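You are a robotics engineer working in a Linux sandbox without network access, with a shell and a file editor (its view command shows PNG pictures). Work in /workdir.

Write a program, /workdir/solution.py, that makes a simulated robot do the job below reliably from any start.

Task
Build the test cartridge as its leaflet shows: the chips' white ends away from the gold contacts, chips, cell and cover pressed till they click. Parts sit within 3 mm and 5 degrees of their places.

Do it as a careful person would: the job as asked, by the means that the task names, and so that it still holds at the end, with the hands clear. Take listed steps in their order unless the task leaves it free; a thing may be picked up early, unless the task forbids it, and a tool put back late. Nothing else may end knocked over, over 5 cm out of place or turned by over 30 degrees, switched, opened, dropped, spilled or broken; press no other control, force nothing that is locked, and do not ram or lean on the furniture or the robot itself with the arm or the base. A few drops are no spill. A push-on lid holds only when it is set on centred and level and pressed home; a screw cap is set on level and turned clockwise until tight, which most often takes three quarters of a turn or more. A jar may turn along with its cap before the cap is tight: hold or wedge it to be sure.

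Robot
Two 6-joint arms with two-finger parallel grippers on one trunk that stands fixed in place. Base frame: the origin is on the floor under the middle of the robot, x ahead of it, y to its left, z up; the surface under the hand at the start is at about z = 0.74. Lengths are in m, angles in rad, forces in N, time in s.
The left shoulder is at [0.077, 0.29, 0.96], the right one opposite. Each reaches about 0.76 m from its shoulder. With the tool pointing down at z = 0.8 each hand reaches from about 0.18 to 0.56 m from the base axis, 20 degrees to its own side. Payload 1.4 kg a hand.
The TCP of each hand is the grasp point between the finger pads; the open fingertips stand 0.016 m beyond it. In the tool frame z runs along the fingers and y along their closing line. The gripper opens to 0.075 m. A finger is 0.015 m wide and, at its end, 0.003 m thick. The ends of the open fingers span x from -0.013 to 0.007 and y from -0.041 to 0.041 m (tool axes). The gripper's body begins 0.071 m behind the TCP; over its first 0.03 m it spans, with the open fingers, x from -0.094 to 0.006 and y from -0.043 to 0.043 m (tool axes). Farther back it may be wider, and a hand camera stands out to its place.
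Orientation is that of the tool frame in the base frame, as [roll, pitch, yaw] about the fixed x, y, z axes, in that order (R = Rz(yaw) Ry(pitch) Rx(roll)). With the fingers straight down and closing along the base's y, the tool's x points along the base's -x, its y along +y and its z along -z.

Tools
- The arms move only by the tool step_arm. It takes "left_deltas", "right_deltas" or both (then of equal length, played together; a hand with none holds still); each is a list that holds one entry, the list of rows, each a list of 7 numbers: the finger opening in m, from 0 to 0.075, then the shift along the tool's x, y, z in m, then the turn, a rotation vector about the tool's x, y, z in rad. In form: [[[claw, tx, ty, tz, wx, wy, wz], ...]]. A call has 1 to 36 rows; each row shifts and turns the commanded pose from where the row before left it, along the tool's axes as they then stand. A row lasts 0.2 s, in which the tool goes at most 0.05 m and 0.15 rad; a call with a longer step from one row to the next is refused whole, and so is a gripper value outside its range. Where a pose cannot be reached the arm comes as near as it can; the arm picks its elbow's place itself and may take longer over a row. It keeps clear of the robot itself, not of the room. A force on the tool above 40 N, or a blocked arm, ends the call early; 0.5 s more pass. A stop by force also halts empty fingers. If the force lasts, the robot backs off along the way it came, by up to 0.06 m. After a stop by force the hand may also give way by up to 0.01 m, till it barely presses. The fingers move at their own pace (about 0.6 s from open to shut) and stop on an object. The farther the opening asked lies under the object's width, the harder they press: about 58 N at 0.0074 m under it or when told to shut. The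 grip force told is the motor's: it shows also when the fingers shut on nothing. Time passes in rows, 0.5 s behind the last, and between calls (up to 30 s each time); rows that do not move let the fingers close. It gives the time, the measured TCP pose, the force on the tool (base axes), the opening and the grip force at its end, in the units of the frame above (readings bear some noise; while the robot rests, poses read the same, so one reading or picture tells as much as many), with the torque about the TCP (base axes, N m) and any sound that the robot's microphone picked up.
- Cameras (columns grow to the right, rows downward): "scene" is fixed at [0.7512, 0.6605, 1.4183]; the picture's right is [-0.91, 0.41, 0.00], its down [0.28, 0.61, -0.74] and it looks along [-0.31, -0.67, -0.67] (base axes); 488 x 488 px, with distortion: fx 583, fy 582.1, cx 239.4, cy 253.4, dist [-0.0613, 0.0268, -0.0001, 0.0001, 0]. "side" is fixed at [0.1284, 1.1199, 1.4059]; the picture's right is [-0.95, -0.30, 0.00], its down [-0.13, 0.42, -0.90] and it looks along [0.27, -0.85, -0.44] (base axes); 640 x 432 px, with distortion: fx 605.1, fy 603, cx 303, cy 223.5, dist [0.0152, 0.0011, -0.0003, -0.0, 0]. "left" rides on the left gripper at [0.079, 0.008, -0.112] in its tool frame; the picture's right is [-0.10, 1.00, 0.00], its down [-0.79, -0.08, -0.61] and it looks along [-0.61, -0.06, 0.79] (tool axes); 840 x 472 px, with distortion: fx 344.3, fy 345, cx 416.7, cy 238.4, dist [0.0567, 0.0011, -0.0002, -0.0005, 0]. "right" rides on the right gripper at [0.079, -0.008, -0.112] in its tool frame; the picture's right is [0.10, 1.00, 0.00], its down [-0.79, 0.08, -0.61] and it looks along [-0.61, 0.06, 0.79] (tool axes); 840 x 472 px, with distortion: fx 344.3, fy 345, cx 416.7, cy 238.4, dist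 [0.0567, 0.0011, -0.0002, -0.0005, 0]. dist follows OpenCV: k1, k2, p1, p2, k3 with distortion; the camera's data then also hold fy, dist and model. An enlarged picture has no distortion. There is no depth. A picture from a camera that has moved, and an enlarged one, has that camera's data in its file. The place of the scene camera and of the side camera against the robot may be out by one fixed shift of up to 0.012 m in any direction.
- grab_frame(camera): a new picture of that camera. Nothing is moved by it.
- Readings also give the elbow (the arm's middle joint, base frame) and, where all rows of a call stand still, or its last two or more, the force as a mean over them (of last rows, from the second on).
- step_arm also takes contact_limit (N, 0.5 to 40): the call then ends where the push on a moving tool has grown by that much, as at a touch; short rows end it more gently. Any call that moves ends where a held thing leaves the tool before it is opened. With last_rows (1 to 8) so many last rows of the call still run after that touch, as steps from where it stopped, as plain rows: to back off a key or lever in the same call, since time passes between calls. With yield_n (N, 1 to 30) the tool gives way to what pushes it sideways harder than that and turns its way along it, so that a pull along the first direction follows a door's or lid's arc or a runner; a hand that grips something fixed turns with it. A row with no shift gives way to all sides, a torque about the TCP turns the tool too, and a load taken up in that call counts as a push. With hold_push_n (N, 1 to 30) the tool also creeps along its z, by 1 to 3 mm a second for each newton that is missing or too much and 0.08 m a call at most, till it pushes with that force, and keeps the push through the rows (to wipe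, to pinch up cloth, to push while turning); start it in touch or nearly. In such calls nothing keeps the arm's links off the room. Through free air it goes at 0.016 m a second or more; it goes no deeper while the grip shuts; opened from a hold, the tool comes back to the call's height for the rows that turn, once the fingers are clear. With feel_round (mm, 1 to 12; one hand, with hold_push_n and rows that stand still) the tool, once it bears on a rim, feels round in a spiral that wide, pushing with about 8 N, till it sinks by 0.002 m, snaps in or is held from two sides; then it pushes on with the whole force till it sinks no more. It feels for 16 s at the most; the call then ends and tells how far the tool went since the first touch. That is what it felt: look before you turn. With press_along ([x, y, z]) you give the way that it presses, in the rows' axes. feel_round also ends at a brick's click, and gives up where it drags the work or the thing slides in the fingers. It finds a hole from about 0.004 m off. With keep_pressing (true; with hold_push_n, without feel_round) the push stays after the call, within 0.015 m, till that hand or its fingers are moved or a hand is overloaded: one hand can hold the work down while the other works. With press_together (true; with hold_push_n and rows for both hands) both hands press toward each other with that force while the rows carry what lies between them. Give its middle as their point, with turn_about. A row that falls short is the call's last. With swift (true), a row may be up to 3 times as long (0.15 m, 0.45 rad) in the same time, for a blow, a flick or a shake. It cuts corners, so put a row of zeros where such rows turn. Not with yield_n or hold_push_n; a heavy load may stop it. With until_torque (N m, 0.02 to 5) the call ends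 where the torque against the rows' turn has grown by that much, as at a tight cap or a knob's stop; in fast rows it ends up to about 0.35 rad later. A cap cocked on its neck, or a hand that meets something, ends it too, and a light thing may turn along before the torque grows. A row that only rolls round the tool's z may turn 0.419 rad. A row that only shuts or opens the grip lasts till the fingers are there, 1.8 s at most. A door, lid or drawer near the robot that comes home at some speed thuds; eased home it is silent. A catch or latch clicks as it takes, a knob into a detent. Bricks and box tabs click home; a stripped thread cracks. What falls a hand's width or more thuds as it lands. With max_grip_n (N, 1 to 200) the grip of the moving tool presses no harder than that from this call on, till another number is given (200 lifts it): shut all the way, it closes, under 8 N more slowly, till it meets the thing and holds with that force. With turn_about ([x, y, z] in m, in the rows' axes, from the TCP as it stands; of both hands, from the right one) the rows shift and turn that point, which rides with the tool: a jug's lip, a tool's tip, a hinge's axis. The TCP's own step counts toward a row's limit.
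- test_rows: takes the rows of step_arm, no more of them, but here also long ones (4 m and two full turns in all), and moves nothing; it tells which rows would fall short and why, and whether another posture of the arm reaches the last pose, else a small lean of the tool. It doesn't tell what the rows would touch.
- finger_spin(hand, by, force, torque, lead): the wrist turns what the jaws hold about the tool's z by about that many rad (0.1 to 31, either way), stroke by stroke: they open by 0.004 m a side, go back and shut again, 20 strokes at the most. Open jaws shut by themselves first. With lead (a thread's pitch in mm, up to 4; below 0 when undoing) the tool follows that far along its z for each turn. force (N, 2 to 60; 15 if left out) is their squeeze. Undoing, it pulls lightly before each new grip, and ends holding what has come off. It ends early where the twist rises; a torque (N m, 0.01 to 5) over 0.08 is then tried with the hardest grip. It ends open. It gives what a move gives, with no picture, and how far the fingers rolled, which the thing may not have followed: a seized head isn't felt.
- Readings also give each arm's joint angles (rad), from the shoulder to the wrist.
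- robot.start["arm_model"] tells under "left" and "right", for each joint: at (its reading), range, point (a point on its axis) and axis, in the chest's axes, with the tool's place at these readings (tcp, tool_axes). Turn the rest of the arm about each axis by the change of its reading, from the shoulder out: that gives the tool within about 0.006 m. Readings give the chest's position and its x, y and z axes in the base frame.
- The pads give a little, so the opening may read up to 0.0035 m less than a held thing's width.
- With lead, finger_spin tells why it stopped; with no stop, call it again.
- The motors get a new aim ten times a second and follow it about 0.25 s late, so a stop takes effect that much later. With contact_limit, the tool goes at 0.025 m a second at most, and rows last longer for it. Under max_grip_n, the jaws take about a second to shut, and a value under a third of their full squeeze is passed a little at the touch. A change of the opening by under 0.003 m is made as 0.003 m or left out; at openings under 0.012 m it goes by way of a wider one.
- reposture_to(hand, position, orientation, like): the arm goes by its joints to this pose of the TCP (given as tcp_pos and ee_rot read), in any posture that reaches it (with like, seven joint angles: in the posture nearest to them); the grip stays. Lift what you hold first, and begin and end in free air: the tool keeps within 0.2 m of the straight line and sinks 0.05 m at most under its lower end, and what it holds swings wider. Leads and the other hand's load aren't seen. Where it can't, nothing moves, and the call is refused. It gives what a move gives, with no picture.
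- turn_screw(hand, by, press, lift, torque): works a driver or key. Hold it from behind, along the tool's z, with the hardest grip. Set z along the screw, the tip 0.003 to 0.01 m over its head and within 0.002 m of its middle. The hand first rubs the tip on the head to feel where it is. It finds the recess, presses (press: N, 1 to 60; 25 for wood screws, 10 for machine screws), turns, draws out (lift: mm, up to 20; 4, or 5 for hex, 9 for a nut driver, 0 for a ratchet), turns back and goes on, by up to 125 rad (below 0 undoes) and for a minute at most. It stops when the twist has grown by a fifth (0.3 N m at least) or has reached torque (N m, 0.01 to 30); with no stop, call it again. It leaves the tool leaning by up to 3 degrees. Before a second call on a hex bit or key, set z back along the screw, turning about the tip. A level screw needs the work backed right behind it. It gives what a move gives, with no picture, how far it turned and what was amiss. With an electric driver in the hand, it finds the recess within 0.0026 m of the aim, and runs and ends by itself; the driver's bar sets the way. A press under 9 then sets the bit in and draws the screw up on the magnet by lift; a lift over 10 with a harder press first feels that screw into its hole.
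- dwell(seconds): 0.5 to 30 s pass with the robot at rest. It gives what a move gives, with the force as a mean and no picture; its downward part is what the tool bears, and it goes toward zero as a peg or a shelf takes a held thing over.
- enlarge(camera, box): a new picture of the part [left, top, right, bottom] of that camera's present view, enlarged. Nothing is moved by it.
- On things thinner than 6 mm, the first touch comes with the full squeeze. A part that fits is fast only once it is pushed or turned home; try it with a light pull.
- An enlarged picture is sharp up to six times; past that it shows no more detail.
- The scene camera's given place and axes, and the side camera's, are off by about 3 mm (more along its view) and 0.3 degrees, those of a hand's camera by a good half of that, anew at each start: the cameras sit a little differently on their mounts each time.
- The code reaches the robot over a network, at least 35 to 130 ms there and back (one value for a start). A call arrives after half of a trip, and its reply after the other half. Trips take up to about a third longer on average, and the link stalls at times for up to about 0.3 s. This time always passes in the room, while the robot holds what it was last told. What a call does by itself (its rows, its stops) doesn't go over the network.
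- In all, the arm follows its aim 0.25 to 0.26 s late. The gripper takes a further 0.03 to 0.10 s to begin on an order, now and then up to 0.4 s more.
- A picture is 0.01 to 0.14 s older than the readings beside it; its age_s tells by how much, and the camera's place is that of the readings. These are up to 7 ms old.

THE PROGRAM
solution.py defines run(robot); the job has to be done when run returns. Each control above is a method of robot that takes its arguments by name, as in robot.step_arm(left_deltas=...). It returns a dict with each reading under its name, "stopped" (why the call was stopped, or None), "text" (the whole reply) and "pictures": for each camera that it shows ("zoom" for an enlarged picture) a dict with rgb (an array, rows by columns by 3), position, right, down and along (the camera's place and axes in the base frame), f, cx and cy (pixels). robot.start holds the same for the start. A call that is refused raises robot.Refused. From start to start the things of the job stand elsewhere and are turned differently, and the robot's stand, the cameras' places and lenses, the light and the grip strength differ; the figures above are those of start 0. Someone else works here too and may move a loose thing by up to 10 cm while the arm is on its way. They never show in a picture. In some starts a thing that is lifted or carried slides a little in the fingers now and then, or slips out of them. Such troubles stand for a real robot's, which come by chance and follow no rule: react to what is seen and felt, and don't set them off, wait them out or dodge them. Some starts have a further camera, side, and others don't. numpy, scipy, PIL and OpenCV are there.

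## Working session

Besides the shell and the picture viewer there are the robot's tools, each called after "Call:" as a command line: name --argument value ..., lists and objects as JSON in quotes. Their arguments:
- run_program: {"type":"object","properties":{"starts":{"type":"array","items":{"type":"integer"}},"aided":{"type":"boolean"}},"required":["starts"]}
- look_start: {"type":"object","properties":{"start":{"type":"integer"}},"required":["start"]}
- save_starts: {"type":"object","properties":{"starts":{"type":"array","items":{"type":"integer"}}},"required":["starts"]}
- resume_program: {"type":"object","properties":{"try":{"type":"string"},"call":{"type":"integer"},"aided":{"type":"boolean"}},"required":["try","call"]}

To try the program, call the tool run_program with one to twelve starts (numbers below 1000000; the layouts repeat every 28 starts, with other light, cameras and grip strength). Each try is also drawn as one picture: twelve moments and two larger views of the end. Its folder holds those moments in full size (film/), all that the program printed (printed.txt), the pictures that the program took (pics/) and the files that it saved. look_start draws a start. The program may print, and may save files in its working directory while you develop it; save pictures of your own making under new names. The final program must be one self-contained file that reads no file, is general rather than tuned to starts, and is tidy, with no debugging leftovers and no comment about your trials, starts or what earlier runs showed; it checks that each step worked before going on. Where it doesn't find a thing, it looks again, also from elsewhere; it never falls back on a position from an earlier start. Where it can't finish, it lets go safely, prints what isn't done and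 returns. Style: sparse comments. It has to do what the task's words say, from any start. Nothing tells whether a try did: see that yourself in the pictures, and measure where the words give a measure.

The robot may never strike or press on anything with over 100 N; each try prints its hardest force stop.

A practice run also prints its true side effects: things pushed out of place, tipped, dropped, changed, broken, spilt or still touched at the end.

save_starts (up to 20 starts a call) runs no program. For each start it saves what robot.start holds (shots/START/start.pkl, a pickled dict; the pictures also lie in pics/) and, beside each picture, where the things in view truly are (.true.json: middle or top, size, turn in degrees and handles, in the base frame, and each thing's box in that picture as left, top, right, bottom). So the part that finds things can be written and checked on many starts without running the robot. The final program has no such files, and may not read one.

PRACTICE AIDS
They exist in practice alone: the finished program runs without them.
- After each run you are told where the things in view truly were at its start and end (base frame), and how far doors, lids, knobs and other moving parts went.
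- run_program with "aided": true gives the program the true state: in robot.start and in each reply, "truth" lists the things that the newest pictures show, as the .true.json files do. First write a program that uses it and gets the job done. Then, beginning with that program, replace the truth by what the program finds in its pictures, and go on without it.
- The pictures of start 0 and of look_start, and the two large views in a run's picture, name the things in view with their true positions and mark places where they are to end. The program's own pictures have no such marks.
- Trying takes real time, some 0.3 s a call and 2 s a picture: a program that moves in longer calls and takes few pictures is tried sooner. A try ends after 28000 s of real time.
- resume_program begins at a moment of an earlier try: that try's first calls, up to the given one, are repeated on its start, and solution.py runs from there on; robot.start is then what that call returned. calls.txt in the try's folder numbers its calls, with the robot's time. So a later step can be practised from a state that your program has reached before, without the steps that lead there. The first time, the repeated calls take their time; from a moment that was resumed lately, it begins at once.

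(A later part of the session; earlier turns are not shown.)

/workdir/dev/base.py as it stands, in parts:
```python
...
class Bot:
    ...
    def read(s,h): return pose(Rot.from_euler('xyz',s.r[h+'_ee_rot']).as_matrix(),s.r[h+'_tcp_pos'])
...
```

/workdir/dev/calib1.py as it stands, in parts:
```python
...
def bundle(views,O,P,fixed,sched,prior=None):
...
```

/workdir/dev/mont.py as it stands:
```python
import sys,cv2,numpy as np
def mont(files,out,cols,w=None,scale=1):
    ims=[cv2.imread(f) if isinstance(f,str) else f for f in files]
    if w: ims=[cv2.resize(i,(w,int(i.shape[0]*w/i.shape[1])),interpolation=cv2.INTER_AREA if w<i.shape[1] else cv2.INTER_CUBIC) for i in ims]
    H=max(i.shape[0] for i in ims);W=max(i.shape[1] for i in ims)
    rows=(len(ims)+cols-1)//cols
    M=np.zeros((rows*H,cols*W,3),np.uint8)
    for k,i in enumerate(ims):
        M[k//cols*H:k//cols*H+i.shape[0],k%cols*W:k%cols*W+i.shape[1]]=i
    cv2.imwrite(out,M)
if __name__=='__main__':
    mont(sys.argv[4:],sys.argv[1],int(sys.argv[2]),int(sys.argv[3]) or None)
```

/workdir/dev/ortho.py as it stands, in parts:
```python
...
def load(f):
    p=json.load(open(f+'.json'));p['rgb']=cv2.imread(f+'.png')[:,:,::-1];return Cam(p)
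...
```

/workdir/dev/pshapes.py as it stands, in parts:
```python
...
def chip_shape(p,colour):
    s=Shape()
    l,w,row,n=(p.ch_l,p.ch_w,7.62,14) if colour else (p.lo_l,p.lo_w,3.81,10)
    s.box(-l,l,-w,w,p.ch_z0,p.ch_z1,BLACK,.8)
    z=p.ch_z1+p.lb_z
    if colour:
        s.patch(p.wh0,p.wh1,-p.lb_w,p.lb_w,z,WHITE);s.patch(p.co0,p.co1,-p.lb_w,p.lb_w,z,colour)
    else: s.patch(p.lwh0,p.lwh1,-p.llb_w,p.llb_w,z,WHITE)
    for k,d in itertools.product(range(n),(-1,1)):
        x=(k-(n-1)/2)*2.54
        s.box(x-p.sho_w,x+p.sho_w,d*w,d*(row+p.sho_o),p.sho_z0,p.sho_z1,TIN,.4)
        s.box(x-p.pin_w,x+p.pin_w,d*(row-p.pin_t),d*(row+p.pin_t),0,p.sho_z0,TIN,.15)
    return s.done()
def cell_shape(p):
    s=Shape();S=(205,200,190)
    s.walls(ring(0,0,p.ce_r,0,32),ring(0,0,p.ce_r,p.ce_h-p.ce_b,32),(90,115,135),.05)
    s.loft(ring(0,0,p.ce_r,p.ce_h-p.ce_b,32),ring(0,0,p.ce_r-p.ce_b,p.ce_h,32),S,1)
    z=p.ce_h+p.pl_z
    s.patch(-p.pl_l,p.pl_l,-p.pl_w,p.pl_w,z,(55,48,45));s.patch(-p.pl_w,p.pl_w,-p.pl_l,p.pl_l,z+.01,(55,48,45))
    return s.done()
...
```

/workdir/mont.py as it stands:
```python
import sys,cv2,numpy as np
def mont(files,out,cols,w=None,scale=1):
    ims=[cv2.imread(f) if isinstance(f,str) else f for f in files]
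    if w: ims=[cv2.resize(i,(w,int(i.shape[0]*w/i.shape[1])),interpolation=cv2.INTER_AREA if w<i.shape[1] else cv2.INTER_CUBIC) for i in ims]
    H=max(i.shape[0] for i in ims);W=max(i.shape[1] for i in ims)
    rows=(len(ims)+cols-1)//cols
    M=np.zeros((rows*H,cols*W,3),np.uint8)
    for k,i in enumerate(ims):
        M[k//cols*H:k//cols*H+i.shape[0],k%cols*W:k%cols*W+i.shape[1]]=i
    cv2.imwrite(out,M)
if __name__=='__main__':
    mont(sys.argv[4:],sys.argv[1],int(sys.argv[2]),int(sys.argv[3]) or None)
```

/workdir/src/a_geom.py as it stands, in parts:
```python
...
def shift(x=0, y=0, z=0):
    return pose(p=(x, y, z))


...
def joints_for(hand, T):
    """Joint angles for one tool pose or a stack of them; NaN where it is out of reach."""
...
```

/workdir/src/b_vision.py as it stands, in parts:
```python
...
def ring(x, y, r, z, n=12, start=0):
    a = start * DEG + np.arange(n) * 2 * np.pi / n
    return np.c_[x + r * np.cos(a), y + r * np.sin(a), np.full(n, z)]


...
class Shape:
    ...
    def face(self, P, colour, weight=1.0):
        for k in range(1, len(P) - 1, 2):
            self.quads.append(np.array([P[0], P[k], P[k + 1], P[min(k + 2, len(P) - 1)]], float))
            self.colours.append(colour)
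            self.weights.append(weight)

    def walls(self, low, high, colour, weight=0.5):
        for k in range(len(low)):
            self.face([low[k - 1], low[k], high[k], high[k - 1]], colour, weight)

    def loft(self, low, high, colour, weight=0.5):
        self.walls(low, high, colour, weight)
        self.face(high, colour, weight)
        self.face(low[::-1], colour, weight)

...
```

View /workdir/view/a.png

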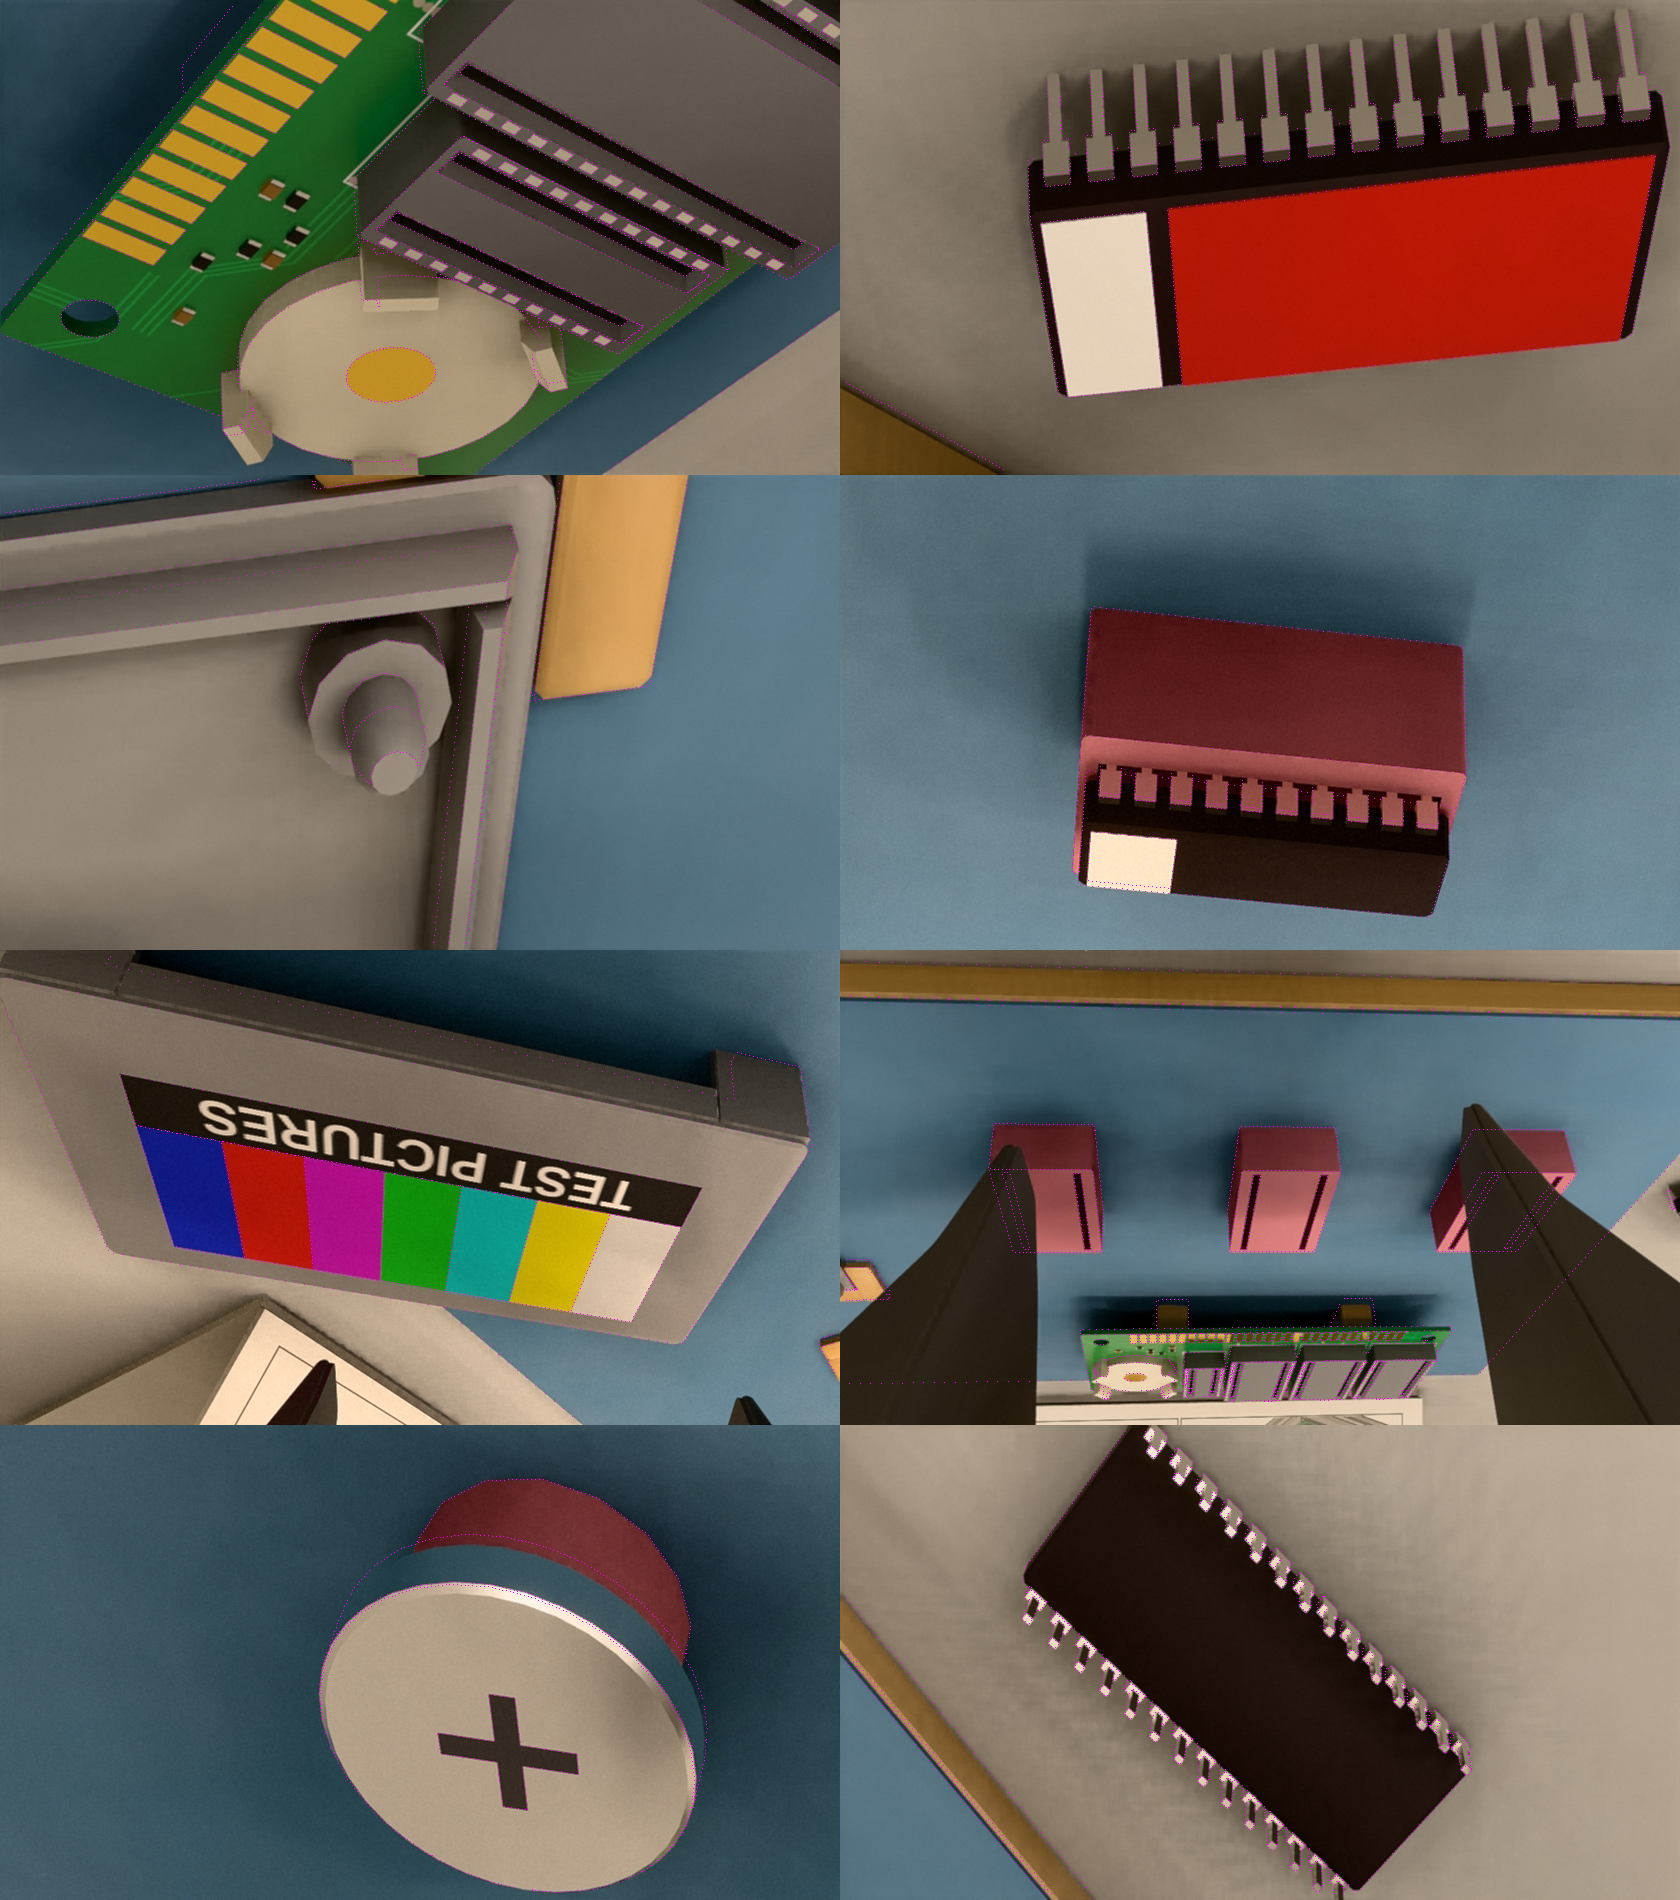

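```bash
cd /workdir; python3 - <<'E'
s=open('dev/pshapes.py').read()
s=s.replace("s.walls(ring(0,0,p.ce_r,0,32),ring(0,0,p.ce_r,p.ce_h-p.ce_b,32),(90,115,135),.05)","s.walls(ring(0,0,p.ce_r,p.ce_b,32),ring(0,0,p.ce_r,p.ce_h-p.ce_b,32),(90,115,135),.05)")
s=s.replace("s.loft(ring(0,0,p.ce_r,p.ce_h-p.ce_b,32),ring(0,0,p.ce_r-p.ce_b,p.ce_h,32),S,1)","s.walls(ring(0,0,p.ce_r,p.ce_h-p.ce_b,32),ring(0,0,p.ce_r-p.ce_b,p.ce_h,32),S,1);s.face(ring(0,0,p.ce_r-p.ce_b,p.ce_h,32),S,.02)")
s=s.replace("s.box(x-p.sho_w,x+p.sho_w,d*w,d*(row+p.sho_o)","s.box(x-p.sho_w,x+p.sho_w,d*(row-.6),d*(row+p.sho_o)")
open('dev/pshapes.py','w').write(s)
E
cat > dev/calib2.py <<'E'
from calib1 import *
views,O,P=pickle.load(open('/workdir/dev/views1.pkl','rb'))
P.update(tab_w=3.2,tab_h=10.3,tab_i=12.6,tab_o=15,tab_c=1.2,tab_z=8,lo_w=3.27,llb_w=3.0,cv_lip=10,cv_open=48,ce_b=.55,ce_h=5,pl_z=.05,ce_r=12.25,mat_t=.7,kit_h=10.5,mat_in=.4)
O['logic']=shift(480,-105,757.8)
views=[v for i,v in enumerate(views) if i!=6]
bundle(views,O,P,['slot_y'],[2,2,1.5,1,1,.5,.5,.3],dict(P))
pickle.dump((views,O,P),open('/workdir/dev/views2.pkl','wb'))
for v in views:
    if 'mount' in v:
        h=v['cam'];R=v['read']@v['mount'];T=v['T']@v['mount']
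        q=v['e']['q'][h]
        print(h,q,'err',gap(R,T),'dq',(joints_for(h,T)-joints_for(h,R))/DEG)
E
python3 dev/calib2.py | tail -32
```

```text
5 86966 rms 0.33 {'kit': 0.86, 'shell': 0.8, 'board': 0.85, 'red': 0.78, 'blue': 0.8, 'yellow': 0.74, 'logic': 0.58, 'cell': 0.78, 'cover': 0.82}
6 88857 rms 0.33 {'kit': 0.86, 'shell': 0.78, 'board': 0.85, 'red': 0.78, 'blue': 0.8, 'yellow': 0.73, 'logic': 0.57, 'cell': 0.79, 'cover': 0.82}
7 88765 rms 0.33 {'kit': 0.86, 'shell': 0.78, 'board': 0.85, 'red': 0.78, 'blue': 0.79, 'yellow': 0.73, 'logic': 0.57, 'cell': 0.81, 'cover': 0.82}
kit_h=10.01, mat_t=1.30, mat_in=0.32, foam_l=18.67, foam_w=11.10, foam_h=12.12, foam_y=124.81, foam_p=54.92, foam_x=-44.77, slot_w=0.80, slot_l=17.31, lfoam_l=13.67, lfoam_w=7.32, lab_x0=-96.67, lab_x1=-85.43, lab_y=48.26, jig_xo=36.38, jig_xi=29.41, jig_xe=15.36, jig_yo=69.41, jig_yi=62.35, jig_ye=48.29, jig_h=2.44, stand_r=9.58, stand_h=9.99?, rail_y=29.97?, rail_w=4.96?, rail_l=20.00?, sh_t=2.76, sh_l=62.01, sh_w=29.03, rim_xo=25.71, rim_xi=24.61, rim_yo=58.74, rim_yi=57.63, rim_h=7.15, rim_ch=0.66, rim_cz=4.99, post_h=7.02, post_r=4.18, p1x=4.02, p1y=32.97, p2x=4.05, p2y=-10.04, p3x=10.11, p3y=-42.05, peg_x=-18.97, peg_y=51.99, peg_r=2.23, peg_r2=1.40, peg_z=10.21, peg_h=13.21, base_r=4.19, pcb_t=1.69, hole_r=2.55, so_x=3.97, so_y=44.99, so_p=22.99, so_l=18.98, so_w=10.27, so_h=7.35, ss_x=3.98, ss_y=-19.49, ss_l=13.91, ss_w=6.42, mouth=1.33, throat=0.49, cham=0.84, mouth_l=0.77, sq_y=1.90, sq_w=0.42, sq_l=0.67, ho_x=5.98, ho_y=-41.99, ho_r=13.61, ho_h=4.11, dot_r=4.01, dot_h=0.02, tab_i=13.42, tab_o=15.20, tab_w=1.37, tab_h=7.75, tab_c=1.14?, tab_z=7.71, con_x=-17.99, con_p=3.00, con_w=1.08, ch_l=18.25, ch_w=7.14, ch_z0=5.60, ch_z1=9.60, lb_z=0.39, lb_w=6.82, wh0=11.50, wh1=17.66, co0=-17.45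, co1=10.24, pin_t=0.29, pin_w=0.33, sho_w=0.75, sho_z0=5.17, sho_z1=7.73, sho_o=0.29, lo_l=13.19, lo_w=3.34, lwh0=6.43, lwh1=12.56, llb_w=2.96, ce_r=12.32, ce_h=4.70, ce_b=0.12, pl_l=4.55, pl_w=0.84, pl_z=0.33, cv_l=62.06, cv_w=29.02, cv_h=19.13, cv_lip=9.97?, cv_open=47.99?, cl_x0=-16.88, cl_x1=22.99, cl_xm=-7.01, cl_y=47.98, cl_z=0.55
kit [525.  20. 751.] [-0.  0. -0.]
shell [510.02  20.01 751.  ] [ 0.   -0.   -0.03]
board [572.97 204.82 763.12] [ 0.   -0.    0.05]
red [508.25 333.57 740.12] [  -0.01   -0.03 -133.94]
blue [401.68 172.39 750.23] [-115.2  -138.3     0.04]
yellow [397.81 -62.31 749.81] [ 148.23 -102.11   -0.  ]
logic [ 479.99 -105.05  757.82] [-0.07 -0.05  0.06]
cell [ 479.94 -175.05  761.  ] [ 0.    0.   -0.14]
cover [ 590.91 -155.04  751.  ] [ 0.06 -0.03 44.62]
left [0.19 0.91 1.19 0.62 1.65 0.18] err [-1.29 -2.09 -3.26  0.02  1.42 -0.73] dq [ 0.14  1.4  -2.18  2.14 -0.47 -0.44]
left [ 0.2   0.83  1.34  0.54  1.26 -0.6 ] err [-1.73  0.83 -3.15  0.23  1.1  -0.39] dq [-0.08  0.86 -1.13  1.53 -0.18 -0.45]
left [0.2  0.86 1.27 0.66 1.97 0.83] err [-0.47 -1.92 -3.04 -0.15  1.57 -0.73] dq [ 0.03  1.45 -2.32  2.16 -0.67 -0.54]
left [-0.09  0.68  1.68  0.35  1.53 -0.08] err [-0.9  -3.75 -2.77 -0.57  1.02 -0.51] dq [ 0.26  0.79 -0.96  1.23 -0.54 -0.03]
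left [-0.08  0.75  1.53  0.52  1.85  0.67] err [ 0.1  -3.22 -2.67 -0.81  1.22 -0.5 ] dq [ 0.12  1.15 -1.72  1.81 -0.8  -0.14]
left [-0.1   0.65  1.75  0.31  1.11 -0.77] err [-1.78 -3.94 -1.72 -0.47  0.86 -0.56] dq [ 0.31  0.47 -0.57  1.03 -0.46 -0.07]
left [0.36 0.44 2.06 0.27 1.78 0.5 ] err [ 0.12  0.5  -2.73  0.28  1.39 -0.46] dq [-0.22  1.16 -1.4   1.52 -0.45 -0.57]
left [ 0.3   0.44  2.09  0.3   1.04 -1.01] err [-1.99 -0.14 -2.01  0.25  0.74 -0.51] dq [ 0.09  0.54 -0.49  0.97 -0.11 -0.48]
left [0.17 0.56 1.78 0.76 1.65 1.21] err [ 0.42 -2.02 -0.88 -0.39  1.14 -0.52] dq [ 0.05  1.17 -1.59  1.44 -0.59 -0.46]
left [0.54 0.97 1.07 0.72 1.78 0.5 ] err [ 0.12  2.24 -4.38  0.76  1.28 -0.6 ] dq [-0.25  1.62 -2.34  2.04 -0.3  -0.81]
left [ 0.49  1.    1.04  0.78  1.04 -1.  ] err [-2.2   2.61 -4.31  0.72  0.76 -0.5 ] dq [-0.08  0.76 -0.73  1.35  0.09 -0.73]
left [ 0.55  0.89  1.3   0.36  1.43 -0.2 ] err [-0.39  3.61 -5.91  0.95  1.01 -0.64] dq [-0.3   1.12 -1.27  1.64 -0.27 -0.96]
right [0.4  0.69 1.59 0.45 1.73 0.36] err [-0.6  -5.71 -6.22 -2.6   1.59  1.08] dq [-0.03  1.83 -2.07  2.41  1.24 -1.72]
right [ 0.35  0.76  1.46  0.72  1.09 -1.16] err [ 1.38 -2.53 -6.32 -2.26  0.79  1.34] dq [ 0.28  2.23 -2.99  2.99  1.62 -1.54]
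right [ 0.39  0.68  1.64  0.33  1.37 -0.35] err [ 1.8  -5.73 -7.77 -2.7   1.14  0.8 ] dq [-0.06  2.12 -2.62  2.89  1.46 -1.73]
right [0.29 1.01 0.98 0.74 1.69 0.26] err [-1.81 -2.49 -7.07 -2.44  1.96  1.15] dq [ 0.31  2.88 -4.35  3.85  1.3  -1.47]
right [ 0.27  0.94  1.13  0.63  1.28 -0.53] err [ 0.7  -2.06 -8.38 -2.45  1.48  0.9 ] dq [ 0.34  3.02 -4.5   3.94  1.56 -1.37]
right [ 0.59  0.97  1.11  0.54  1.47 -0.17] err [ 2.35 -5.21 -8.24 -2.99  0.7   1.  ] dq [-0.03  2.75 -4.11  3.78  1.34 -1.92]
right [ 0.58  1.18  0.68  0.97  1.14 -0.92] err [ 1.43 -3.75 -8.23 -2.66  0.34  1.17] dq [ 0.16  4.86 -8.41  5.98  1.66 -1.69]
```

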